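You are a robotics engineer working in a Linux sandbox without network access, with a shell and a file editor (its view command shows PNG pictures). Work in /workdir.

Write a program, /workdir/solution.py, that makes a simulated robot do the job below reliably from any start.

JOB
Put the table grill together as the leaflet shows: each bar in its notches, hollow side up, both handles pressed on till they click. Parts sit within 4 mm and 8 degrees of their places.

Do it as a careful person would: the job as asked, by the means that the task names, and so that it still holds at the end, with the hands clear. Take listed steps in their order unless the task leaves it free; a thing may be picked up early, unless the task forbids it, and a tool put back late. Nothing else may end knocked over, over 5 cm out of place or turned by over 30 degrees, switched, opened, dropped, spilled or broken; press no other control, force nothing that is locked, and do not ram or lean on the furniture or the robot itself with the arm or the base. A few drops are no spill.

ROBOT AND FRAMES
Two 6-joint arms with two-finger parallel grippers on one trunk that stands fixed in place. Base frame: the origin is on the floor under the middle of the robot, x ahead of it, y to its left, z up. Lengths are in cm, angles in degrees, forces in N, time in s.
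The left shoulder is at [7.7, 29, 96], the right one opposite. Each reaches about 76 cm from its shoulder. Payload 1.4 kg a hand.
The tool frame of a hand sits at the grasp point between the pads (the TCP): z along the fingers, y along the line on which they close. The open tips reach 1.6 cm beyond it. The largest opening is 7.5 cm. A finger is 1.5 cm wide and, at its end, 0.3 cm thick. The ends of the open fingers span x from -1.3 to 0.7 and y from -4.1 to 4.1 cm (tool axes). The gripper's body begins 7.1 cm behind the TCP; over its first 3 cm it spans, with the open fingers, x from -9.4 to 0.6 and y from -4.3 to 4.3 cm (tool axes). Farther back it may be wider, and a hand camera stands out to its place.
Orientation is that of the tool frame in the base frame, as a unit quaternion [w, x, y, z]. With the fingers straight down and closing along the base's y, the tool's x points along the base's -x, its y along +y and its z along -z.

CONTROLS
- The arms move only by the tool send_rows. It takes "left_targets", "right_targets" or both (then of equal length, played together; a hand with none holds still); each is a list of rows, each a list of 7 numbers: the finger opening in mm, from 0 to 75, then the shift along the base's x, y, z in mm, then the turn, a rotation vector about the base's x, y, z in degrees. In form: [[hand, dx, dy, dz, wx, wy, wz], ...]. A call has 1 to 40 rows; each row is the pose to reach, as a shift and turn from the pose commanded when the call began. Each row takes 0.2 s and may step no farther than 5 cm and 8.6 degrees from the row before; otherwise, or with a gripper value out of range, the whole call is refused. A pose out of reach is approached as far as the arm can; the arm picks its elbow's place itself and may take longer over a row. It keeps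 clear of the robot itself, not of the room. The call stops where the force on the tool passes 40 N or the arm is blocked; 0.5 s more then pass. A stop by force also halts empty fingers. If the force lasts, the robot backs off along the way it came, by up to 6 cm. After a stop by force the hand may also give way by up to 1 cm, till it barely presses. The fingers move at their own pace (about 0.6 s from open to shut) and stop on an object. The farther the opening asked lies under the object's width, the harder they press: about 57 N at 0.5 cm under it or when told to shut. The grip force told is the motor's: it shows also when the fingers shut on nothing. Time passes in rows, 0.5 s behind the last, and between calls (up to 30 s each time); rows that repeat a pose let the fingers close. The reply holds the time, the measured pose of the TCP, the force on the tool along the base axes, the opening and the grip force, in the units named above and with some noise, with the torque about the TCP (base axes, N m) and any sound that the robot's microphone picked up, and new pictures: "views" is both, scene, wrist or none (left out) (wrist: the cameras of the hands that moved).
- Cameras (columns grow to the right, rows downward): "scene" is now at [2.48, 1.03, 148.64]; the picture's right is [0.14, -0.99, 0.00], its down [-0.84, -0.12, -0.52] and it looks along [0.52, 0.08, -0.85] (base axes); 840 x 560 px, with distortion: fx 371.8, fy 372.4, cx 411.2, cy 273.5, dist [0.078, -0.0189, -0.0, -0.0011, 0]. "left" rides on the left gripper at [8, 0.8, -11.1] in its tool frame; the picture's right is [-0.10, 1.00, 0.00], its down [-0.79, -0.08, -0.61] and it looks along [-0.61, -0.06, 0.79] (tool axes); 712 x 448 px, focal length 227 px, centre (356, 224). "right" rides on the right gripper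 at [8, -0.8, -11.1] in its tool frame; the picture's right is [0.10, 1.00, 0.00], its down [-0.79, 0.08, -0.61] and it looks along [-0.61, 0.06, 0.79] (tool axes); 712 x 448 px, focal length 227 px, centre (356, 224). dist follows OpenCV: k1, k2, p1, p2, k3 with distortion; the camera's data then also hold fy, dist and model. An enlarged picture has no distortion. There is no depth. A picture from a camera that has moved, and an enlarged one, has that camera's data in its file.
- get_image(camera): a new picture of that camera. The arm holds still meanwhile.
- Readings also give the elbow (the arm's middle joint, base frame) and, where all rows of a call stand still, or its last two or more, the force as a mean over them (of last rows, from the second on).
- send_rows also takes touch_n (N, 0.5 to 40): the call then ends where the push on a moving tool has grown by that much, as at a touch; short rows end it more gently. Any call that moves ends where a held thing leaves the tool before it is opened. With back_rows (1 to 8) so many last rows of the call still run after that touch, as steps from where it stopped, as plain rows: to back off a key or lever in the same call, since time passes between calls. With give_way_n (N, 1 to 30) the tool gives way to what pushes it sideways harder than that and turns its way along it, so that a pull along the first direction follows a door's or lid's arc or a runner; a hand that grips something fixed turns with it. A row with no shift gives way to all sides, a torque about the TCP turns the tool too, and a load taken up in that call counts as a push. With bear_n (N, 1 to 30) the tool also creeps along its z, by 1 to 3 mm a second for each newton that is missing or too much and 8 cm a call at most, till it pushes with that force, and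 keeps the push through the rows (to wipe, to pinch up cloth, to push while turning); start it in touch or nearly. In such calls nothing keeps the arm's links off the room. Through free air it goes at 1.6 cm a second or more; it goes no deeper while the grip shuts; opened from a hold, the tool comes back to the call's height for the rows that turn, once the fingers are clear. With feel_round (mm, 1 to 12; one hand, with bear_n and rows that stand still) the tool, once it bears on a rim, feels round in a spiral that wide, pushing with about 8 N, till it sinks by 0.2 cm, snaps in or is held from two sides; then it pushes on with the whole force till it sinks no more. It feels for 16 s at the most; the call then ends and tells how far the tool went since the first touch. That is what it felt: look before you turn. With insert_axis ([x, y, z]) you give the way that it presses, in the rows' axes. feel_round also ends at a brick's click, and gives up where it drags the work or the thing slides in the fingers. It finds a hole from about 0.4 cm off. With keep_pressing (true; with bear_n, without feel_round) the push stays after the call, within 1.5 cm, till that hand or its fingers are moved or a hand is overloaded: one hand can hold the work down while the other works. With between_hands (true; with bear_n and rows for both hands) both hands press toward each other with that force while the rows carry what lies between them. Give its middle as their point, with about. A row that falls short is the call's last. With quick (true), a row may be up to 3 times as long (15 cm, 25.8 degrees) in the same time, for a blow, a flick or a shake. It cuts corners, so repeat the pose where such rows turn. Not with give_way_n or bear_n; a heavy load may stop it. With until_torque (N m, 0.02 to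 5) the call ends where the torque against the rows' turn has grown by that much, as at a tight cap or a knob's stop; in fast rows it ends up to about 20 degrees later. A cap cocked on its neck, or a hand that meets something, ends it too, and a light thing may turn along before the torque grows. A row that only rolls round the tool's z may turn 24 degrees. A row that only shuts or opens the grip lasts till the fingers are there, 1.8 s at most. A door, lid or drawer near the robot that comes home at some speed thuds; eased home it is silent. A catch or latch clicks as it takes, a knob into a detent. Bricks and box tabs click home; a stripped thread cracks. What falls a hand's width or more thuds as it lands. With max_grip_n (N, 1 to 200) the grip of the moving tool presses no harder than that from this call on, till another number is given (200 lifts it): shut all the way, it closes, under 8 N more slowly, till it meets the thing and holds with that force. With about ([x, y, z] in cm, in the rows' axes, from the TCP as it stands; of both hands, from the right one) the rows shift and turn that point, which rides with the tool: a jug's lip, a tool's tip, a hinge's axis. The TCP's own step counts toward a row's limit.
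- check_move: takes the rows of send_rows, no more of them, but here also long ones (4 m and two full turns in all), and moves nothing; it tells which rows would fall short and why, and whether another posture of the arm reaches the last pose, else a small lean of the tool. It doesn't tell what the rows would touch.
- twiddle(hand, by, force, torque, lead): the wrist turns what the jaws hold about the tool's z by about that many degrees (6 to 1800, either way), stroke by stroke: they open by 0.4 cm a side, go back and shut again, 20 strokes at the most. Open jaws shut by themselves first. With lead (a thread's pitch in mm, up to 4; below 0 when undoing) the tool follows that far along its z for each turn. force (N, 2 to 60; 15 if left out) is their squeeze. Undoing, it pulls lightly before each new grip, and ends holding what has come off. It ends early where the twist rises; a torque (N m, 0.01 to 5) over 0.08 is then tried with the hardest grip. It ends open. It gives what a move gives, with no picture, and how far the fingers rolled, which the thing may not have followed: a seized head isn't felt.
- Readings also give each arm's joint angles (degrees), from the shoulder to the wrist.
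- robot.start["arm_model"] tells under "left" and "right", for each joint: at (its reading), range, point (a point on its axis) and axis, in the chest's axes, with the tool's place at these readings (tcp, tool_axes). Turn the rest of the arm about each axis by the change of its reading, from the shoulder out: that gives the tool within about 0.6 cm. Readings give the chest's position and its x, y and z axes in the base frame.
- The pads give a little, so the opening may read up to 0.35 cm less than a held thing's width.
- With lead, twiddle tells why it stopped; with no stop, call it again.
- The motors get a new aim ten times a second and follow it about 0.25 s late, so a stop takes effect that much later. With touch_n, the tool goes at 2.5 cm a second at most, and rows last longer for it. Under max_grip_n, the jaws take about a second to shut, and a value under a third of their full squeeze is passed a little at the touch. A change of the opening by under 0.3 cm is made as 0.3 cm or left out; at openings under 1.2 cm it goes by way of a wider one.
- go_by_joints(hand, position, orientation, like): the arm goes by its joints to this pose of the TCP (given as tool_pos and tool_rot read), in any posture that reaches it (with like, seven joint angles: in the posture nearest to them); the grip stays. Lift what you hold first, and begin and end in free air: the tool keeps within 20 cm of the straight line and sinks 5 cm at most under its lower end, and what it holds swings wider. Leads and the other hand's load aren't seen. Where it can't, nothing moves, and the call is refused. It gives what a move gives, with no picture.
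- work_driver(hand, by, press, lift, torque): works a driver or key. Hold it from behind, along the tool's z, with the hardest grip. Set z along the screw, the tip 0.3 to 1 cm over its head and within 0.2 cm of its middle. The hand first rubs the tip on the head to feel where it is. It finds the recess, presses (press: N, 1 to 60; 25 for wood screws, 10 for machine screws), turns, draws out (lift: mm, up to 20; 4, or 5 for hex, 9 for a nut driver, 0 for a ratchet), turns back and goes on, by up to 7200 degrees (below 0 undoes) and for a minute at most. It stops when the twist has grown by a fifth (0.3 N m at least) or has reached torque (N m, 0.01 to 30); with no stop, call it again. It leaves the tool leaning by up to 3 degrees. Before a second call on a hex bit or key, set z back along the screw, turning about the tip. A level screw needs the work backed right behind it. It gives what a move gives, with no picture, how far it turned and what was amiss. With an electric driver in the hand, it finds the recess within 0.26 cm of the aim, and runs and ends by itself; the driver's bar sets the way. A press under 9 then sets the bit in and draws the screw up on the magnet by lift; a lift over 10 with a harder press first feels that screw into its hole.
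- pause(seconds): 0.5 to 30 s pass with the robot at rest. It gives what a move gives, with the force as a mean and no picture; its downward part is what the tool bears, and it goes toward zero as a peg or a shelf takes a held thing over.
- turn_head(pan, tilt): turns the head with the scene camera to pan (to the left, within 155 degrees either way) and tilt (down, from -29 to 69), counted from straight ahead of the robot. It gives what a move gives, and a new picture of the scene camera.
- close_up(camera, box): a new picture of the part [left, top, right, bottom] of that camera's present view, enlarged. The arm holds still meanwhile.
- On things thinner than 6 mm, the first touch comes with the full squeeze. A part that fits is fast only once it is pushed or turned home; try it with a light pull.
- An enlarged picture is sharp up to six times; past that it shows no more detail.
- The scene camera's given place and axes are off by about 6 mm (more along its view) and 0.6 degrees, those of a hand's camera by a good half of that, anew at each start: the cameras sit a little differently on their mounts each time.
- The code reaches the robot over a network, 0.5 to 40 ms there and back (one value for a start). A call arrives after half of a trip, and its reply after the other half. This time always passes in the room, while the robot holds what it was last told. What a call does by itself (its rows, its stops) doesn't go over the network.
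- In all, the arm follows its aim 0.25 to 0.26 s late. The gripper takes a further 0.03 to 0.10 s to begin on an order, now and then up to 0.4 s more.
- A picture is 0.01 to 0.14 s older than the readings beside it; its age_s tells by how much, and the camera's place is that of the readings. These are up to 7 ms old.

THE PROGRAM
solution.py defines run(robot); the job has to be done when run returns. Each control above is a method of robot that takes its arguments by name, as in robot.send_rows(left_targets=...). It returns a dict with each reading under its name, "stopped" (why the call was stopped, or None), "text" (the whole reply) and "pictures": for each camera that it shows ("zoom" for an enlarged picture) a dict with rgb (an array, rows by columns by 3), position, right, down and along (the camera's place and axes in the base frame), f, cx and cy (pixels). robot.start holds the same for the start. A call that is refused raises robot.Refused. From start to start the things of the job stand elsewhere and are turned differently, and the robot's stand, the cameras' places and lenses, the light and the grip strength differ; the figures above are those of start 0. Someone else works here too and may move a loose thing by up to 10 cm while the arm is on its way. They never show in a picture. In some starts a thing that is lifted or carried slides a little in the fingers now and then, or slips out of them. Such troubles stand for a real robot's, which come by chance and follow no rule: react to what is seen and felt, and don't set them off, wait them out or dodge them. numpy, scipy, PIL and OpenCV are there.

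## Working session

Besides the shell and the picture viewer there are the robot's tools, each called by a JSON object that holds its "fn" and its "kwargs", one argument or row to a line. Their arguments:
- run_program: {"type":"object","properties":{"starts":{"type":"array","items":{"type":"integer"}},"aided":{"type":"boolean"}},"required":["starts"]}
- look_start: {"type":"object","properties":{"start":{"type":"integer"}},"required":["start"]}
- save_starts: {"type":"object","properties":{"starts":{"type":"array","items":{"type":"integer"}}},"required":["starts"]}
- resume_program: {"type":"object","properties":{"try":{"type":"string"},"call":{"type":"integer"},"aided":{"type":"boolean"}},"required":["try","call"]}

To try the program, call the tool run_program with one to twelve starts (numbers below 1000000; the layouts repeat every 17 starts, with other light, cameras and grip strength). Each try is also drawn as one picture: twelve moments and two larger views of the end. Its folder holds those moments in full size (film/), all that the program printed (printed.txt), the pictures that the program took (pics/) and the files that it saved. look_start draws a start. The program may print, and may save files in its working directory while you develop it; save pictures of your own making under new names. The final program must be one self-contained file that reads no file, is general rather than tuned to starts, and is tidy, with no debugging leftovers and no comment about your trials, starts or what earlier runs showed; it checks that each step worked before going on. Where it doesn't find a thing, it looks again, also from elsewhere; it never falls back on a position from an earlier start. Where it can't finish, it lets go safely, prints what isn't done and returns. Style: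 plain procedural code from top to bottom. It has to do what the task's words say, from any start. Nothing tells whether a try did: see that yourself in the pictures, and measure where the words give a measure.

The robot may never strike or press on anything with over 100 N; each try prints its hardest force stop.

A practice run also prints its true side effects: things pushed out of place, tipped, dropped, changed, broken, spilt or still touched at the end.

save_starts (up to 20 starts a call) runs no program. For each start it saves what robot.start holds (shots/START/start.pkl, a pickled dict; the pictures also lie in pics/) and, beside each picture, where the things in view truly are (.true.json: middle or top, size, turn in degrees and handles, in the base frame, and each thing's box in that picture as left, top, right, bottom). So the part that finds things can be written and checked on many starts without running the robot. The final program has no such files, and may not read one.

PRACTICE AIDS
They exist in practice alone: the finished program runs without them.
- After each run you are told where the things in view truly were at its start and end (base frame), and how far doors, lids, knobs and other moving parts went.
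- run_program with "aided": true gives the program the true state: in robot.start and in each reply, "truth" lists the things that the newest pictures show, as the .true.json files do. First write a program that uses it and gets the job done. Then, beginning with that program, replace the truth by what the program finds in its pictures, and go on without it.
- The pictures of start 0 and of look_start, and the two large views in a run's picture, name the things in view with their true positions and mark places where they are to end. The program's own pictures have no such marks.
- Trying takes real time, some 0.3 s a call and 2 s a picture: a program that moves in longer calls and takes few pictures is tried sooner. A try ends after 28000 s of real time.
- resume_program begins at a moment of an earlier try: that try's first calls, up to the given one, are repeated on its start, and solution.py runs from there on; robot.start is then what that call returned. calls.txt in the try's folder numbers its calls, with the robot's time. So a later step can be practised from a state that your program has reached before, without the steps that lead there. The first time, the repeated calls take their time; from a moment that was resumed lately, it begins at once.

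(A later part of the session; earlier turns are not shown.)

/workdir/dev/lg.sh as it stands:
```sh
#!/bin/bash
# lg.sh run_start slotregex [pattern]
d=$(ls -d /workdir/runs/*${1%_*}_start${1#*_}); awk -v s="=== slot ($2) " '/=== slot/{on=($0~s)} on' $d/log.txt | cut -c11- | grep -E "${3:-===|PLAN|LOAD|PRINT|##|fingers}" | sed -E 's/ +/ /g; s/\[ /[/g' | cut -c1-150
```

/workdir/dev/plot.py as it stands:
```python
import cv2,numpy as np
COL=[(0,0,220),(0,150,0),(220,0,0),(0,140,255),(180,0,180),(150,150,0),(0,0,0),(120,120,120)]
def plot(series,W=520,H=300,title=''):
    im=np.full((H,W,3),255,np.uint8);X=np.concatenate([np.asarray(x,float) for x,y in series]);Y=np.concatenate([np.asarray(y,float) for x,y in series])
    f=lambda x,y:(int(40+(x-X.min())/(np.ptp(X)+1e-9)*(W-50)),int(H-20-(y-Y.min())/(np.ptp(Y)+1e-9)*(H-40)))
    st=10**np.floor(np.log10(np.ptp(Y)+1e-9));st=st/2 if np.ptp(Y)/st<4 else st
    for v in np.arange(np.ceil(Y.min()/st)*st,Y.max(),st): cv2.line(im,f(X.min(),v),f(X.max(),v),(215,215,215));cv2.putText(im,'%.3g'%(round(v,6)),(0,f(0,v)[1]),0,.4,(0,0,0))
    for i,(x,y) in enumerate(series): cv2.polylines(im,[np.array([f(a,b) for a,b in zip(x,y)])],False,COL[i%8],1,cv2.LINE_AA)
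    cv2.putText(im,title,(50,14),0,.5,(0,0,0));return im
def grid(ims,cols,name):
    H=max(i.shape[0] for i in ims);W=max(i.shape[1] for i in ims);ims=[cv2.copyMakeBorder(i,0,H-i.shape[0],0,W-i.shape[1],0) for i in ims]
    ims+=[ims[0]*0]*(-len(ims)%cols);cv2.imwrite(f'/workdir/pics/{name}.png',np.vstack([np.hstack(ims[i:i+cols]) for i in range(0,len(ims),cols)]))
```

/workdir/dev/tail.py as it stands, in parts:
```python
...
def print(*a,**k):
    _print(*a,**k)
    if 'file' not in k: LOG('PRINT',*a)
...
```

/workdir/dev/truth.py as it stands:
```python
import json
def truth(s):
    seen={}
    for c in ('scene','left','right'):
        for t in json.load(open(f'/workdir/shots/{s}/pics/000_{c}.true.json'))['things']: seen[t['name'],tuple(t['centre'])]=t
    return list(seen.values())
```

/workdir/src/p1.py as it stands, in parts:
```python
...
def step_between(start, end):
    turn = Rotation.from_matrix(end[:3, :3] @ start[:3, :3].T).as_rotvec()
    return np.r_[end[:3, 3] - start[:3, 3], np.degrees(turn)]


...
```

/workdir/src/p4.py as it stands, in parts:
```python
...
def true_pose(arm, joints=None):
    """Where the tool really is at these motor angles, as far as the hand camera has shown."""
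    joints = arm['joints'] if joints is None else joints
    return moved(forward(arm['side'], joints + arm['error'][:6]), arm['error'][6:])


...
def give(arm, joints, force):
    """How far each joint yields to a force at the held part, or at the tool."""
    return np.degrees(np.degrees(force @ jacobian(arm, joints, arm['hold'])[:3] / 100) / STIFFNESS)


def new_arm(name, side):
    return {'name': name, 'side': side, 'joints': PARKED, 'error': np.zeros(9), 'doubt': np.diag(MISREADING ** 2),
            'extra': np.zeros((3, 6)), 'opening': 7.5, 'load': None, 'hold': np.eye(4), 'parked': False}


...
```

```bash
cd /workdir/dev; ./lg.sh 011_9 10 '===|PLAN|LOAD|PRINT|##|fingers|^ +[0-9]+ \[' | tail -48 | head -34; echo; ./lg.sh 011_0 10 '===|PLAN|LOAD|PRINT|##|fingers|^ +[0-9]+ \[' | head -30
```

```text
=== slot 10 handle call 495
PLAN handle 2.6 left (39.3 11.4 76.1 y23 t20 l0) (36.9 -5.7 76.1 y-60 t20 l0) stopover
 fingers 0 2.74 58.3
 LOAD 507 est [-18.42 7.36 4.26] est-true [0.03 0.06 -0.04] yaw -4/-38 tilt 88/88
 LOAD 510 est [-21.34 -9.91 4.08] est-true [-0.09 -0.01 -0.02] yaw 33/-37 tilt 89/89
 LOAD 517 est [-20.69 -10.29 2.51] est-true [-0.04 0.01 0.01] yaw 39/-14 tilt 88/88
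 LOAD 520 est [-20.92 -10.23 2.48] est-true [-0.07 -0.03 -0.02] yaw 27/-24 tilt 89/88
 LOAD 522 est [-21.18 -9.9 1.48] est-true [-0.03 0. -0.02] yaw -14/-44 tilt 90/89
 fingers 4.4 4.44 0.1
=== slot 10 handle call 531
PLAN handle 0.4 right (37.4 -5.3 76.0 y-53 t-20 l0) (57.7 -10.9 83.4 y50 t69 l0) 
 fingers 0 2.78 58.1
 LOAD 542 est [-20.8 -9.51 3.93] est-true [0.05 0.09 0.03] yaw 25/40 tilt 87/89
 LOAD 546 est [-0.27 -14.53 12.97] est-true [0.08 -0.03 0.07] yaw -40/17 tilt 0/2
 LOAD 548 est [0.23 -14.27 12.46] est-true [0.18 0.13 0.06] yaw -40/17 tilt 5/3
 LOAD 551 est [0.07 -14.04 12.38] est-true [0.12 0.06 -0.02] yaw 45/11 tilt 1/1
 LOAD 553 est [0.16 -14.32 12.25] est-true [0.11 0.08 0.05] yaw 44/10 tilt 1/1
 LOAD 555 est [0.1 -14.25 10.19] est-true [0.15 0.05 -0.01] yaw 44/10 tilt 0/2
 556 [57.2, -9.54, 83.82] [-0.8, -0.5, 0.9] [15.7, 39.3, 0.0, 107.5, -26.5, 67.0, -10.1] 2.78
 557 [57.19, -9.59, 83.77] [0.0, -0.2, 2.8] [15.7, 39.3, 0.0, 107.6, -26.4, 67.0, -10.1] 2.78
 558 [57.13, -9.59, 83.65] [0.7, 1.8, 3.9] [15.8, 39.4, 0.0, 107.6, -26.4, 67.1, -10.1] 2.78
 559 [57.08, -9.61, 83.35] [-0.9, 0.9, 5.1] [15.8, 39.8, 0.0, 107.5, -26.4, 67.2, -10.1] 2.78
 ## 560 stopped in row 1 (right hand): the arm was blocked; the commanded pose is now the measured one
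 560 [57.14, -9.53, 83.48] [-0.4, -0.4, 0.7] [15.8, 39.7, 0.0, 107.5, -26.7, 67.1, -10.1] 2.78
PRINT the right arm stopped in row 1 (right hand): the arm was blocked; the commanded pose is now the measured one
=== slot 10 handle call 567
PLAN handle 0.3 right (20.6 -61.6 101.4 y-61 t20 l1) (57.7 -10.9 83.4 y50 t69 l0) 
 LOAD 570 est [-0.05 -14.25 13.57] est-true [0.1 0.15 -0.03] yaw -40/16 tilt 0/2
 LOAD 573 est [0.21 -14.3 12.57] est-true [0.16 0.1 -0.03] yaw -40/17 tilt 1/2
 LOAD 575 est [0.1 -14.22 10.4 ] est-true [0.15 0.08 -0. ] yaw -39/17 tilt 1/2
 576 [57.25, -9.62, 84.06] [-0.4, 1.1, 0.3] [14.1, 40.1, 0.0, 103.4, -19.7, 60.1, -15.7] 2.78
 577 [57.2, -9.56, 84.0] [2.0, 0.8, 1.6] [14.2, 40.2, 0.0, 103.4, -19.6, 60.2, -15.7] 2.78
 578 [57.17, -9.61, 83.9] [0.6, 1.2, 3.4] [14.2, 40.2, 0.0, 103.4, -19.5, 60.3, -15.7] 2.78
 579 [57.12, -9.69, 83.5] [3.1, 3.4, 4.1] [14.2, 40.6, 0.0, 103.4, -19.6, 60.6, -15.7] 2.78

=== slot 10 handle call 303
PLAN handle 2.6 right (39.7 12.1 76.0 y16 t25 l0) (58.6 -10.3 83.4 y-89 t-64 l0) 
 fingers 0 2.73 56.5
 LOAD 315 est [-19.04 7.66 3.85] est-true [-0.22 -0.13 -0.05] yaw 24/-36 tilt 89/88
 LOAD 319 est [0.18 -14.52 14.47] est-true [0.09 0.02 0.17] yaw -1/-3 tilt 1/1
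 LOAD 323 est [-0.03 -13.91 12.43] est-true [0.06 -0.07 0.13] yaw 0/-2 tilt 1/1
 LOAD 327 est [0.15 -14.31 12.35] est-true [0.05 -0.06 0.15] yaw -0/-3 tilt 1/1
 LOAD 329 est [-0.02 -14.4 9.91] est-true [0.08 -0.05 0.01] yaw -0/-3 tilt 2/2
 330 [58.73, -10.85, 83.81] [4.6, -2.0, 0.5] [2.4, 76.3, 0.0, 47.1, 50.1, 23.7, 102.0] 2.73
 331 [58.71, -10.81, 83.74] [3.1, -0.9, 2.8] [2.4, 76.3, 0.0, 47.1, 50.0, 23.8, 102.0] 2.73
 332 [58.72, -10.85, 83.61] [-0.6, -0.7, 4.2] [2.4, 76.3, 0.0, 47.2, 49.9, 24.1, 102.0] 2.73
 333 [58.73, -10.94, 83.5] [4.4, -0.6, 5.5] [2.3, 76.4, 0.0, 47.2, 49.9, 24.3, 102.0] 2.73
 334 [58.74, -10.94, 83.44] [-0.1, 0.7, 7.7] [2.3, 76.4, 0.0, 47.3, 49.9, 24.4, 102.0] 2.73
 335 [58.7, -10.99, 83.33] [-5.7, 1.4, 10.9] [2.3, 76.4, 0.0, 47.3, 50.0, 24.6, 102.0] 2.73
 336 [58.7, -11.03, 83.24] [-2.0, 1.2, 11.4] [2.2, 76.5, 0.0, 47.3, 49.9, 24.7, 102.0] 2.73
 337 [58.68, -10.99, 83.18] [-5.0, 0.7, 14.5] [2.3, 76.8, 0.0, 46.8, 50.6, 24.8, 101.8] 2.73
 ## 338 stopped in row 1 (right hand): the arm was blocked; the commanded pose is now the measured one heard: snap
 338 [58.75, -10.88, 83.59] [-0.6, -1.1, 1.6] [2.3, 76.6, 0.0, 46.5, 50.4, 24.2, 101.5] 2.73
PRINT the right arm stopped in row 1 (right hand): the arm was blocked; the commanded pose is now the measured one
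 ## 340 None heard: pop
=== slot 10 handle call 345
PLAN handle 1.1 right (19.8 -60.0 101.3 y-62 t17 l-3) (54.1 -12.2 83.4 y-91 t-64 l0) 
PRINT the right hand camera does not show what it should
```

```bash
cd /workdir/dev; ./lg.sh 011_11 10 '##|^ +[0-9]+ \[' | head -14; cat > a8.py <<'EOF'
exec(open('/workdir/dev/t1.py').read().split("if __name__")[0])
for f in('p4',):exec(open(f'/workdir/src/{f}.py').read())
np.set_printoptions(precision=2,suppress=True,linewidth=200)
arm=new_arm('right',-1)
for q,Fs in(([15.8, 39.8, 107.5, -26.4, 67.2, -10.1],(8,10)),([2.3, 76.8, 46.8, 50.6, 24.8, 101.8],(16,18))):
    q=np.array(q)
    for F in Fs: g=give(arm,q,(0,0,-F));s=step_between(true_pose(arm,q),true_pose(arm,q+g));print(F,g,s,norm(s[:3]),norm(s[3:]))
EOF
python a8.py
```

```text
 387 [61.46, -10.04, 85.13] [0.1, -0.8, 0.6] [10.3, 47.5, 0.0, 94.5, -25.3, 49.4, -18.4] 2.78
 388 [61.43, -10.02, 85.04] [0.7, 0.6, 0.8] [10.3, 47.5, 0.0, 94.5, -25.2, 49.6, -18.4] 2.78
 389 [61.42, -10.04, 84.88] [2.6, 1.2, 1.5] [10.4, 47.6, 0.0, 94.5, -25.0, 50.0, -18.4] 2.78
 390 [61.4, -10.11, 84.6] [4.5, 1.0, 4.4] [10.4, 47.7, 0.0, 94.5, -24.8, 50.5, -18.5] 2.78
 391 [61.39, -10.21, 84.51] [2.6, 0.6, 7.1] [10.4, 47.8, 0.0, 94.6, -24.7, 50.5, -18.5] 2.78
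 ## 392 stopped in row 1 (right hand): the arm was blocked; the commanded pose is now the measured one
 392 [61.49, -10.12, 84.83] [0.6, 0.4, 2.1] [10.4, 47.6, 0.0, 94.5, -24.9, 50.4, -18.7] 2.78
 413 [61.53, -10.23, 85.34] [1.2, -0.4, 1.0] [10.9, 46.2, 0.0, 95.2, -24.2, 53.2, -17.9] 2.78
 414 [61.49, -10.17, 85.25] [1.8, 0.1, 1.4] [11.0, 46.2, 0.0, 95.2, -24.2, 53.3, -17.9] 2.78
 415 [61.43, -10.32, 85.01] [2.0, 1.1, 2.6] [11.0, 46.3, 0.0, 95.2, -23.7, 53.7, -17.9] 2.78
 416 [61.42, -10.36, 84.64] [4.3, 2.3, 4.7] [11.1, 46.6, 0.0, 95.3, -23.6, 54.3, -17.9] 2.78
 417 [61.38, -10.4, 84.52] [2.4, 2.2, 6.1] [11.1, 46.6, 0.0, 95.3, -23.6, 54.3, -18.1] 2.78
 ## 418 stopped in row 1 (right hand): the arm was blocked; the commanded pose is now the measured one
 418 [61.45, -10.33, 84.82] [-0.5, -0.5, 1.7] [11.1, 46.4, 0.0, 95.3, -23.7, 54.2, -18.2] 2.78
8 [ 0.    3.02  2.05  8.04  1.35 -0.09] [-4.18 -1.57 -6.13 -4.42 12.34 -1.02] 7.5835441938304315 13.144140713309787
10 [ 0.    3.78  2.56 10.05  1.69 -0.11] [-5.37 -2.01 -7.51 -5.56 15.41 -1.25] 9.445596006834814 16.430273736295188
16 [ 0.    5.89  2.94  1.79 15.43  0.35] [ -3.33  -1.57 -10.77 -15.88  10.22  -0.32] 11.384417621293672 18.882436472388626
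18 [ 0.    6.62  3.31  2.01 17.36  0.39] [ -3.91  -1.85 -12.04 -17.87  11.47  -0.16] 12.791580724502793 21.235450846638418
```

```bash
cd /workdir/dev; ./lg.sh 011_9 1 | head -42; echo;  ./lg.sh 011_1 1 | head -40
```

```text
=== slot 1 grate call 127
PLAN grate 3.0 right (68.7 -25.0 76.2 y7 t42 l0) (55.5 -0.9 86.7 y50 t42 l0) stopover
 fingers 0 0.98 58.0
 LOAD 139 est [10.82 -29.03 2.48] est-true [0.07 -0.23 -0.02] yaw 7/7 tilt 2/2
 LOAD 142 est [-2.46 -4.2 13.49] est-true [-0.01 0. 0.09] yaw -40/-40 tilt 2/2
 LOAD 151 est [-1.88 -3.92 12.69] est-true [0.07 -0.02 0.09] yaw -40/-40 tilt 1/2
 LOAD 158 est [-2.02 -4.01 12.78] est-true [0.03 -0.01 0.08] yaw -40/-40 tilt 2/2
 LOAD 165 est [-1.89 -3.96 12.64] est-true [0.06 0.04 0.04] yaw -40/-40 tilt 1/1
 LOAD 167 est [-1.99 -4.02 12.04] est-true [0.06 -0.02 0.04] yaw -40/-40 tilt 2/2
 LOAD 170 est [-1.78 -3.89 13.09] est-true [0.07 0.01 0.09] yaw -40/-40 tilt 1/1
 LOAD 172 est [-1.97 -3.99 11.96] est-true [0.08 0.01 0.06] yaw -40/-40 tilt 1/1
 fingers 3 2.98 0.1
=== slot 1 grate call 181
PLAN grate 0.4 left (55.8 0.1 86.7 y-40 t39 l0) (57.7 3.9 82.5 y0 t39 l0) 
 fingers 0 4.78 58.6
 LOAD 193 est [-2.8 -3.8 13.15] est-true [0.05 0. 0.05] yaw -40/-40 tilt 1/0
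 LOAD 195 est [0.07 0.55 12.65] est-true [0.02 0.05 0.05] yaw 1/0 tilt 1/1
 LOAD 203 est [-0.19 -0.49 12.15] est-true [0.06 0.01 0.05] yaw -1/-1 tilt 2/1
 LOAD 210 est [0.04 -0.07 11.92] est-true [-0.01 0.03 0.02] yaw 0/0 tilt 1/1
 LOAD 217 est [0.07 -0.01 12.57] est-true [0.02 -0.01 0.07] yaw 0/0 tilt 1/1
 LOAD 251 est [0.02 -0.01 7.96] est-true [-0.03 -0.01 0.06] yaw -0/0 tilt 2/2
 LOAD 254 est [0.21 -0.11 12.1 ] est-true [0.06 -0.01 -0. ] yaw -0/0 tilt 1/2
 LOAD 262 est [-0.1 0.01 7.81] est-true [0.05 0.01 0.01] yaw 0/0 tilt 1/1
 LOAD 269 est [-0.02 -0.01 12.33] est-true [0.03 -0.01 0.03] yaw 0/0 tilt 2/2
 LOAD 276 est [-0.05 0.04 12.22] est-true [0. 0.04 0.02] yaw -0/0 tilt 2/2
 LOAD 279 est [0.14 -0.09 12.28] est-true [0.09 0.01 -0.02] yaw 0/0 tilt 2/3
 LOAD 285 est [-0.2 0.07 7.77] est-true [0.05 -0.03 0.07] yaw 0/0 tilt 1/1
PRINT the grate does not go down into its place
=== slot 1 grate call 292
PLAN grate 0.3 left (21.0 59.5 101.3 y66 t18 l-1) (57.8 3.9 82.5 y0 t39 l0) 
 LOAD 295 est [-0.18 -0.09 11.91] est-true [0.07 0.01 0.01] yaw -0/0 tilt 1/1
 LOAD 301 est [0.13 -0.01 12. ] est-true [-0.02 -0.01 -0. ] yaw -0/0 tilt 1/2
 LOAD 315 est [-0.25 0.1 7.85] est-true [0. 0. 0.05] yaw 0/0 tilt 2/1
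 LOAD 317 est [0.07 -0.06 12.38] est-true [0.02 0.04 0.08] yaw 0/0 tilt 3/3
 LOAD 324 est [-0. -0.03 12.04] est-true [0.05 -0.03 0.04] yaw 0/0 tilt 3/3
 LOAD 331 est [-0.06 0.03 12.01] est-true [-0.01 0.03 0.01] yaw 0/0 tilt 3/3
 LOAD 350 est [-0.02 0.03 7.77] est-true [0.03 0.03 0.07] yaw 0/0 tilt 1/1
 LOAD 357 est [-0.13 0.08 11.96] est-true [0.02 -0.02 0.06] yaw -0/0 tilt 3/3
 LOAD 364 est [0.12 -0.07 12.4 ] est-true [0.07 0.03 -0. ] yaw 0/0 tilt 4/4
 LOAD 371 est [0.01 -0.03 11.79] est-true [0.06 -0.03 0.09] yaw 0/0 tilt 3/3
 LOAD 411 est [-0.05 0.07 7.7 ] est-true [0. -0.03 0.1 ] yaw -0/0 tilt 2/1
 fingers 7 6.95 0.1

=== slot 1 grate call 143
PLAN grate 2.9 right (63.9 -22.0 76.2 y22 t39 l0) (52.3 4.3 86.7 y12 t39 l0) stopover
 fingers 0 4.8 57.1
 LOAD 157 est [4.12 -32.93 2.63] est-true [-0.19 -0.27 -0.07] yaw 20/20 tilt 1/1
 LOAD 160 est [-6.29 -6.06 13.62] est-true [-0.02 0.01 0.02] yaw 10/10 tilt 2/2
 LOAD 168 est [-5.91 -5.98 12.85] est-true [-0.05 0.01 0.05] yaw 10/10 tilt 2/2
 LOAD 175 est [-6.07 -6.05 12.74] est-true [-0.01 -0.07 0.04] yaw 10/10 tilt 2/2
 LOAD 182 est [-5.97 -6.02 12.75] est-true [-0.01 -0.04 0.05] yaw 10/10 tilt 2/2
 LOAD 184 est [-6.17 -6.15 11.94] est-true [-0.01 -0.07 0.04] yaw 10/10 tilt 3/3
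 fingers 7 6.98 0.0
=== slot 1 grate call 193
PLAN grate 0.5 left (52.0 4.2 86.8 y12 t39 l0) (58.0 10.6 82.5 y2 t39 l0) 
 fingers 0 4.76 57.0
 LOAD 204 est [-6.58 -5.91 13.63] est-true [-0.03 -0.05 0.03] yaw 10/10 tilt 0/0
 LOAD 206 est [-0.39 0.93 12.38] est-true [0.02 0. 0.08] yaw 1/1 tilt 2/2
 LOAD 212 est [-0.06 -0.61 12.28] est-true [0.01 -0.03 0.08] yaw -1/-1 tilt 1/1
 LOAD 216 est [0.25 -0.11 12.41] est-true [0. -0.02 0.01] yaw 0/1 tilt 1/1
 LOAD 256 est [-0.01 0.02 8.11] est-true [0.04 0. 0.11] yaw -0/0 tilt 3/2
 LOAD 260 est [0.1 -0.04 12.1 ] est-true [-0.05 -0.05 0.1 ] yaw 0/0 tilt 1/1
 LOAD 272 est [-0.1 0.01 7.99] est-true [-0.05 -0.01 0.09] yaw 0/1 tilt 2/2
 LOAD 275 est [0.16 -0.08 12.19] est-true [0.01 0.01 0.09] yaw 0/0 tilt 2/2
 LOAD 285 est [-0.11 0.02 7.93] est-true [0.04 0. 0.03] yaw 0/0 tilt 2/2
PRINT the grate does not go down into its place
=== slot 1 grate call 292
PLAN grate 0.2 left (19.8 60.6 100.8 y64 t16 l-1) (58.0 10.6 82.5 y2 t39 l0) 
 LOAD 295 est [-0.32 0.01 13.05] est-true [0.03 -0.02 0.05] yaw -0/0 tilt 1/0
 LOAD 300 est [0.2 -0.06 12.34] est-true [-0.05 -0.07 0.04] yaw 0/0 tilt 1/1
 LOAD 328 est [-0.11 0.11 8.13] est-true [0.03 -0.01 0.03] yaw 1/1 tilt 3/3
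 LOAD 331 est [0.2 -0.1 12.16] est-true [0.05 -0. 0.06] yaw 0/0 tilt 0/1
 LOAD 360 est [-0.08 0.01 8.01] est-true [-0.03 -0. 0.01] yaw 0/1 tilt 2/2
 LOAD 362 est [0.09 -0.02 12.04] est-true [0.04 -0.03 0.04] yaw 0/0 tilt 1/1
 LOAD 385 est [-0.12 0.06 7.99] est-true [0.02 -0.06 0.09] yaw 0/1 tilt 2/2
PRINT the grate does not go down into its place
```

```bash
cd /workdir; cat mk.sh; wc -l src/*.py dev/tail.py; cat src/p1.py src/p2.py
```

```text
#!/bin/bash
# usage: mk.sh [extra python lines]
cd /workdir; for f in src/p?.py; do cat $f; echo; echo; done | cat -s > /tmp/a.py; python - <<'P'
import glob
open('/workdir/solution.py','w').write('\n\n\n'.join(open(f).read().strip('\n') for f in sorted(glob.glob('/workdir/src/p?.py')))+'\n')
P
if [ "$1" != final ]; then cat dev/tail.py >> solution.py; echo -e "$1" >> solution.py; fi
python -m py_compile solution.py && wc -l solution.py
  207 src/p1.py
  152 src/p2.py
  168 src/p3.py
  267 src/p4.py
  159 src/p5.py
  219 src/p6.py
   92 dev/tail.py
 1264 total
"""Assembles the table grill: ash pan, coal grate, grease cup, gutter, six bars, two handles.

The head camera finds the parts. The hand cameras match edge models of them to
guide each grasp and each placing. Lengths are in cm, angles in degrees, and a
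pose is a 4 x 4 matrix in the base frame.
"""
import functools
import itertools

import cv2
import numpy as np
from numpy.linalg import inv, norm
from scipy.spatial import ConvexHull
from scipy.spatial.transform import Rotation

TABLE = 74.0
RANDOM = np.random.default_rng(0)


class Trouble(Exception):
    """A step did not go as planned."""


# ---------------------------------------------------------------- poses

def pose(place=(0, 0, 0), turn=(0, 0, 0)):
    matrix = np.eye(4)
    matrix[:3, :3] = Rotation.from_rotvec(np.radians(turn)).as_matrix()
    matrix[:3, 3] = place
    return matrix


def flat(x, y, z, yaw=0.0):
    return pose((x, y, z), (0, 0, yaw))


def yaw_of(matrix):
    return np.degrees(np.arctan2(matrix[1, 0], matrix[0, 0]))


def moved(matrix, step):
    """The pose shifted by step[:3] and turned about its own origin by step[3:]."""
    result = pose(turn=step[3:] if len(step) > 3 else (0, 0, 0)) @ matrix
    result[:3, 3] = matrix[:3, 3] + step[:3]
    return result


def step_between(start, end):
    turn = Rotation.from_matrix(end[:3, :3] @ start[:3, :3].T).as_rotvec()
    return np.r_[end[:3, 3] - start[:3, 3], np.degrees(turn)]


def apply(matrix, points):
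    return points @ matrix[:3, :3].T + matrix[:3, 3]


# ---------------------------------------------------------------- shapes, as lists of convex solids

def box(xs, ys, zs):
    return np.array(list(itertools.product(xs, ys, zs)), float)


def prism(xs, outline):
    return np.array([(x, y, z) for x in xs for y, z in outline], float)


def rod(x, y, profile, sides=24):
    angles = np.arange(sides) * 2 * np.pi / sides
    return np.array([(x + r * np.cos(a), y + r * np.sin(a), z) for r, z in profile for a in angles])


def ring(x, y, radii, zs, sides=24, arc=(0, 360)):
    """Pieces of a round wall; each overlaps the next, so that the outside counts as smooth."""
    angles = np.radians(arc[0] + np.arange(sides + 2) * (arc[1] - arc[0]) / sides)
    return [np.array([(x + r * np.cos(a), y + r * np.sin(a), z)
                      for r, count in zip(radii, (2, 3)) for z in zs for a in angles[i:i + count]])
            for i in range(sides)]


def tray(half_x, half_y, height, wall, corner):
    x, y = half_x - corner, half_y - corner
    solids = [box((-x, x), (-half_y, half_y), (0, .2)), box((-half_x, half_x), (-y, y), (0, .2))]
    for k in (1, -1):
        solids += [box((k * (half_x - wall), k * half_x), (-y, y), (0, height)),
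                   box((-x, x), (k * (half_y - wall), k * half_y), (0, height))]
    for i, (cx, cy) in enumerate([(x, y), (-x, y), (-x, -y), (x, -y)]):
        solids += ring(cx, cy, (corner - wall, corner), (0, height), 4, (90 * i, 90 * i + 90))
    return solids


NOTCHES = (np.arange(6) - 2.5) * 3.6
RIM = 10.5


def grill_shape():
    """The origin is on the table under the middle of the body; the cup holder points to -x."""
    solids = [box((-7.9, 7.9), (-11.2, 11.2), (3.5, 4.0)), box((-12.8, -7.9), (-2.6, 2.6), (2.6, 3.0)),
              box((-7.95, -7.8), (3.4, 9.03), (4.5, 5.9))] + ring(-10.3, 0, (2.2, 2.38), (3.0, 3.7))
    for k in (1, -1):
        wall = (k * 7.52, k * 7.9)
        solids += [box((-7.9, 7.9), (k * 10.82, k * 11.2), (3.5, RIM)),
                   box(wall, (-11.2, 11.2), (3.5, 9.42)),
                   box((-7.52, 7.52), (k * 9.0, k * 10.82), (4.0, 6.25)),
                   box((k * 6.05, k * 7.4), (-4.9, 4.9), (4.0, 4.7)),
                   box((-1.7, 1.7), (k * 11.2, k * 16), (7.0, 7.4)),
                   rod(0, k * 14.33, [(.4, 7.4), (.4, 9.2), (.25, 9.4)], 16),
                   box((-11.1, -7.9), (k * 9.02, k * 11.1), (6.8, 7.12)),
                   box((-11.1, -10.83), (k * 9.02, k * 11.1), (6.8, 7.94)),
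                   box((-11.1, -7.9), (k * 10.78, k * 11.1), (6.8, 7.94))]
        solids += [prism(wall, [(y, 9.42), (y + 1.08, RIM), (y + 2.52, RIM), (y + 3.6, 9.42)])
                   for y in NOTCHES[:-1]]
        for j in (1, -1):
            solids += [prism(wall, [(j * 9, 9.42), (j * 10.08, RIM), (j * 11.2, RIM), (j * 11.2, 9.42)]),
                       rod(j * 6.2, k * 9.5, [(.8, 0), (.8, .4)], 16),
                       box((j * 5.6, j * 6.8), (k * 8.9, k * 10.1), (.4, 3.5))]
    return solids


def grate_shape():
    return ([box((k * 6.1, k * 7.1), (-10.4, 10.4), (0, .33)) for k in (1, -1)]
            + [box((-6.1, 6.1), (y - .4, y + .4), (0, .33)) for y in range(-10, 11, 2)]
            + [box((-.41, .41), (-2.38, 2.38), (.33, 2.3))])


def bar_shape():
    solids = []
    for k in (1, -1):
        solids += [prism((-9.5, 9.5), [(k * .79, 2.12), (k, 2.12), (k, 1.31), (k * .79, 1.4)]),
                   prism((-9.5, 9.5), [(k, 1.31), (k * .79, 1.4), (0, .66), (0, .34)])]
        solids += [prism((j * 6.95, j * 7.26), [(0, 0), (k, 0), (k, 1.31), (0, .34)]) for j in (1, -1)]
    return solids


def finger_shapes(opening):
    """Both fingers in the tool frame."""
    tip = [(x, y, z) for x, z in ((.62, 1.42), (-.67, 1.59), (-1.15, .6)) for y in (0, .2)]
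    middle = box((.62, -3.07), (0, .84), (-1.7,))
    root = box((.62, -5.6), (0, 2.48), (-5.4,))
    return [(solid + (0, opening / 2 + .06, 0)) * (1, k, 1)
            for k in (1, -1) for solid in (np.vstack([tip, middle]), np.vstack([middle, root]))]


def depth(shape, points):
    """How far each point lies outside the shape; negative inside."""
    planes = shape['planes']
    return np.maximum.reduceat(points @ planes[:, :3].T + planes[:, 3], shape['starts'], 1).min(1)


def make_shape(solids, spacing=.5):
    """Bounding planes of the solids, and short pieces of those edges that show from outside."""
    planes, starts, rows = [], [], []
    for corners in solids:
        hull = ConvexHull(corners)
        faces = hull.equations
        starts.append(len(planes))
        planes += list(faces[np.unique(faces.round(4), axis=0, return_index=True)[1]])
        for face, (triangle, neighbours) in enumerate(zip(hull.simplices, hull.neighbors)):
            for k, other in enumerate(neighbours):
                if other > face and faces[face, :3] @ faces[other, :3] < .9999:
                    a, b = corners[np.delete(triangle, k)]
                    count = max(1, round(norm(b - a) / spacing))
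                    rows += [np.r_[a + (b - a) * (i + .5) / count, (b - a) / count, faces[face, :3], faces[other, :3]]
                             for i in range(count)]
    rows = np.array(sorted(rows, key=lambda row: -row[6:9] @ row[9:]))
    rows = rows[np.unique(rows[:, :3].round(2), axis=0, return_index=True)[1]]
    shape = {'solids': solids, 'planes': np.array(planes), 'starts': np.array(starts)}
    points, along, normal, normal2 = np.split(rows, 4, axis=1)
    across = np.cross(along, normal) / norm(along, axis=1)[:, None]
    filled = sum(depth(shape, points + .03 * (np.cos(a) * normal + np.sin(a) * across)) < 1e-6
                 for a in (np.arange(24) + .5) * np.pi / 12)
    smooth = (normal * normal2).sum(1) > .9
    keep = np.where(smooth, filled <= 12, (abs(filled - 12) > 1) & (filled < 24))
    shape.update(points=points[keep], along=along[keep], normal=normal[keep], normal2=normal2[keep],
                 smooth=smooth[keep], radius=norm(points, axis=1).max())
    return shape


# A handle has its origin at its middle and its bore towards -z; all others at their underside.
SHAPES = {
    'grill': make_shape(grill_shape()),
    'pan': make_shape(tray(5.75, 8.7, 1.8, .14, .65) + [box((-.27, .27), (-2.5, 2.5), (.2, 2.15))]),
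    'grate': make_shape(grate_shape()),
    'cup': make_shape(ring(0, 0, (1.8, 1.97), (0, 3.5)) + [rod(0, 0, [(1.97, 0), (1.97, .2)])], .3),
    'gutter': make_shape(tray(1.2, 10.5, 1.6, .11, .3), .4),
    'bar': make_shape(bar_shape(), .4),
    'handle': make_shape([rod(0, 0, [(1.4, -2.3), (1.4, -.2)]), rod(0, 0, [(.5, -2.35), (.5, -2.2)], 12),
                          rod(0, 0, [(1.4, -.2), (1.49, 1.3), (1.3, 2.02), (.01, 2.3)])], .25),
}
COUNTS = {'grill': 1, 'pan': 1, 'grate': 1, 'cup': 1, 'gutter': 1, 'bar': 6, 'handle': 2}
WEIGHTS = {'pan': 2.1, 'grate': 3.0, 'cup': .4, 'gutter': .5, 'bar': 1.2, 'handle': .2}  # in N
ROUND = ('cup', 'handle')


def ends_of(kind):
    """The shape of a long part with only the edges at its two ends."""
    shape = SHAPES[kind]
    keep = abs(shape['points']).max(1) > shape['points'].max() - .15
    return {**shape, **{key: shape[key][keep] for key in ('points', 'along', 'normal', 'normal2', 'smooth')}}


def resting(kind, x, y, yaw):
    """The pose of a part that lies on the table; a handle has its dome towards yaw."""
    if kind == 'handle':
        return flat(x, y, TABLE + 1.45, yaw) @ pose(turn=(0, 88.5, 0))
    return flat(x, y, TABLE, yaw)


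# ---------------------------------------------------------------- matching edge models to pictures

def make_view(picture):
    """The camera's data, the log picture and maps of edge strength for eight directions."""
    camera = pose(picture['position'])
    axes = np.column_stack([picture['right'], picture['down'], picture['along']])
    camera[:3, :3] = Rotation.from_matrix(axes).as_matrix()
    image = cv2.GaussianBlur(np.log(np.float32(picture['rgb']) + 20), (0, 0), .8)
    noise = 3 * np.median(norm(image[::3, 1:] - image[::3, :-1], axis=2))
    return {'pose': camera, 'image': image, 'noise': noise, 'f': picture['f'],
            'centre': np.array([picture['cx'], picture['cy']]) - .5,
            'size': np.array(image.shape[1::-1]), 'edges': {}}


def edge_maps(view, blur):
    if not view['edges']:
        dx, dy = (cv2.Sobel(view['image'], -1, k, 1 - k) / 8 for k in (1, 0))
        xx, yy, xy = (dx * dx).sum(2), (dy * dy).sum(2), (dx * dy).sum(2)
        angle = np.arctan2(2 * xy, xx - yy)
        strength = (xx + yy) / (xx + yy + view['noise'] ** 2 + .03 ** 2)
        view['edges'][0] = [strength * np.exp(4 * np.cos(angle - np.float32(k * np.pi / 4)) - 4)
                            for k in range(8)]
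    if blur not in view['edges']:
        view['edges'][blur] = np.sqrt([cv2.GaussianBlur(m, (0, 0), blur) for m in view['edges'][0]])
    return view['edges'][blur]


def project(view, points):
    local = apply(inv(view['pose']), points)
    return view['centre'] + view['f'] * local[..., :2] / np.maximum(local[..., 2:], .5)


def hidden(shape, place, eye, points):
    """Which points the shape at this place hides from the eye."""
    eye, points = apply(inv(place), eye), apply(inv(place), points)
    rays = points - eye
    nearest = np.clip(-(rays @ eye) / (rays * rays).sum(1), 0, 1)
    near = norm(eye + nearest[:, None] * rays, axis=1) < shape['radius']
    planes = shape['planes']
    slope = rays[near] @ planes[:, :3].T
    with np.errstate(all='ignore'):
        crossing = -(planes[:, :3] @ eye + planes[:, 3] + .03) / slope
    enter = np.maximum.reduceat(np.where(slope < 0, crossing, -np.inf), shape['starts'], 1)
    leave = np.minimum.reduceat(np.where(slope > 0, crossing, np.inf), shape['starts'], 1)
    near[near] = (np.maximum(enter, 0) < np.minimum(leave, 1)).any(1)
    return near


def visible_edges(view, bodies, screens=(), outline_only=False):
    """Points, three pixels apart, and directions of the edges seen on bodies, given as (shape, pose)."""
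    eye, found = view['pose'][:3, 3], []
    for shape, place in bodies:
        sight = apply(inv(place), eye) - shape['points']
        outline = ((sight * shape['normal']).sum(1) > 0) != ((sight * shape['normal2']).sum(1) > 0)
        keep = outline if outline_only else outline | ~shape['smooth']
        found.append(np.hstack([apply(place, shape['points'][keep]), shape['along'][keep] @ place[:3, :3].T]))
    edges = np.vstack(found)
    edges = edges[(edges[:, :3] - eye) @ view['pose'][:3, 2] > 2]
    ends = np.r_[0, np.cumsum(norm(project(view, edges[:, :3] + edges[:, 3:] / 2)
                                   - project(view, edges[:, :3] - edges[:, 3:] / 2), axis=1))]
    piece, part = np.divmod(np.interp(np.arange(0, ends[-1], 3), ends, np.arange(len(ends))), 1)
    edges = edges[piece.astype(int)]
    edges[:, :3] += (part[:, None] - .5) * edges[:, 3:]
    pixels = project(view, edges[:, :3])
    edges = edges[((pixels > 3) & (pixels < view['size'] - 4)).all(1)]
    for shape, place in [*screens, *bodies]:
        edges = edges[~hidden(shape, place, eye, edges[:, :3])]
    return edges


def linearise(view, edges, frame):
    """Pixels and normals of edges given in a frame, and how the pixels follow a step of that frame."""
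    points = apply(frame, edges[:, :3])
    pixels = project(view, points)
    tangent = project(view, points + .01 * edges[:, 3:] @ frame[:3, :3].T) - pixels
    normal = tangent[:, ::-1] * (1, -1) / (norm(tangent, axis=1)[:, None] + 1e-9)
    shift = np.stack([project(view, points + .01 * axis) - pixels for axis in np.eye(3)], 2) / .01
    spin = np.radians(np.cross((points - frame[:3, 3])[:, None], shift))
    return pixels, normal, np.concatenate([shift, spin], 2)


def edge_peaks(view, pixels, normal, reach):
    """Offsets and weights of the picture's edges along each normal."""
    offsets = np.arange(-reach - 1, reach + 1.01, .5)
    line = pixels[:, None] + offsets[:, None] * normal[:, None]
    profile = 0
    for side in (-1.5, 0, 1.5):
        at = np.float32(line + side * normal[:, None, ::-1] * (1, -1))
        profile += cv2.remap(view['image'], at, None, cv2.INTER_CUBIC, borderMode=cv2.BORDER_REPLICATE) / 3
    slope = norm(profile[:, 2:] - profile[:, :-2], axis=2)
    before, middle, after = slope[:, :-2], slope[:, 1:-1], slope[:, 2:]
    peak = (middle > before) & (middle >= after) & (middle > view['noise'])
    offsets = offsets[2:-2] + .25 * (before - after) / np.minimum(before - 2 * middle + after, -1e-9)
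    return np.where(peak, offsets, 0), np.where(peak, middle ** 2 / (middle ** 2 + .01), 0)


def search(view, edges, frame, spread):
    """A rough match by a narrowing random search; spread holds the likely error of each coordinate."""
    edges = edges[RANDOM.permutation(len(edges))[:250]]
    pixels, normal, slopes = linearise(view, edges, frame)
    direction = np.round(np.arctan2(normal[:, 1], normal[:, 0]) * 8 / np.pi).astype(int) % 8
    slopes = np.float32(slopes * spread).transpose(1, 2, 0)
    scale = np.sqrt((slopes ** 2).mean((0, 2)))
    tries = RANDOM.normal(size=(2500, 6)).astype(np.float32)
    for blur in (6, 6, 3, 3, 1.5, 1.5):
        u, v = (np.clip(pixels[:, k] + tries @ slopes[k] + .5, 0, view['size'][k] - 1).astype(int) for k in (0, 1))
        score = edge_maps(view, blur)[direction, v, u].mean(1) - .002 * (tries ** 2).sum(1)
        best = tries[np.argsort(-score)[:60]]
        jitter = RANDOM.normal(size=(900, 6)) * np.minimum(.7 * blur / (scale + 1e-9), .5)
        tries = np.float32(np.vstack([best, np.repeat(best, 15, 0) + jitter]))
    return moved(frame, best[0] * spread)


def refine(view, edges, frame, prior, spread, widths):
    """Gauss-Newton match with soft choice among edges; gives the frame and the share that matched."""
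    for width in widths:
        pixels, normal, slopes = linearise(view, edges, frame)
        slopes = (slopes * normal[:, :, None]).sum(1) * spread
        offsets, strengths = edge_peaks(view, pixels, normal, int(3 * width + 1))
        start, step = step_between(prior, frame) / spread, np.zeros(6)
        for _ in range(4):
            weights = strengths * np.exp(-.5 * ((offsets - (slopes @ step)[:, None]) / width) ** 2)
            total = weights.sum(1)
            wanted = (weights * offsets).sum(1) / (total + 1e-9)
            weighted = slopes.T * total / (total + .15)
            step = np.linalg.solve(weighted @ slopes + 2 * np.eye(6), weighted @ wanted - 2 * start)
        frame = moved(frame, step * spread)
    return frame, np.mean(total / (total + .15))


def fit(view, bodies, frame, spread, screens=(), rough=True, outline_only=False):
    """Moves the bodies as one, with the frame, to where the picture shows them.

    Gives the frame's new pose and the share of the edges that matched."""
    spread, prior, score = np.array(spread, float) + 1e-4, frame, 0.0
    for stage in range(0 if rough else 1, 3):
        change = frame @ inv(prior)
        edges = visible_edges(view, [(shape, change @ place) for shape, place in bodies], screens, outline_only)
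        if len(edges) < 20:
            return prior, 0.0
        edges = np.hstack([apply(inv(frame), edges[:, :3]), edges[:, 3:] @ frame[:3, :3]])
        if stage == 0:
            frame = search(view, edges, frame, spread)
        else:
            frame, score = refine(view, edges, frame, prior, spread, (2.5, 1.8) if stage == 1 else (1.2, .9, .8))
    return frame, score


def fit_part(view, kind, place, spread, screens=(), rough=True):
    return fit(view, [(SHAPES[kind], place)], place, spread, screens, rough)
```

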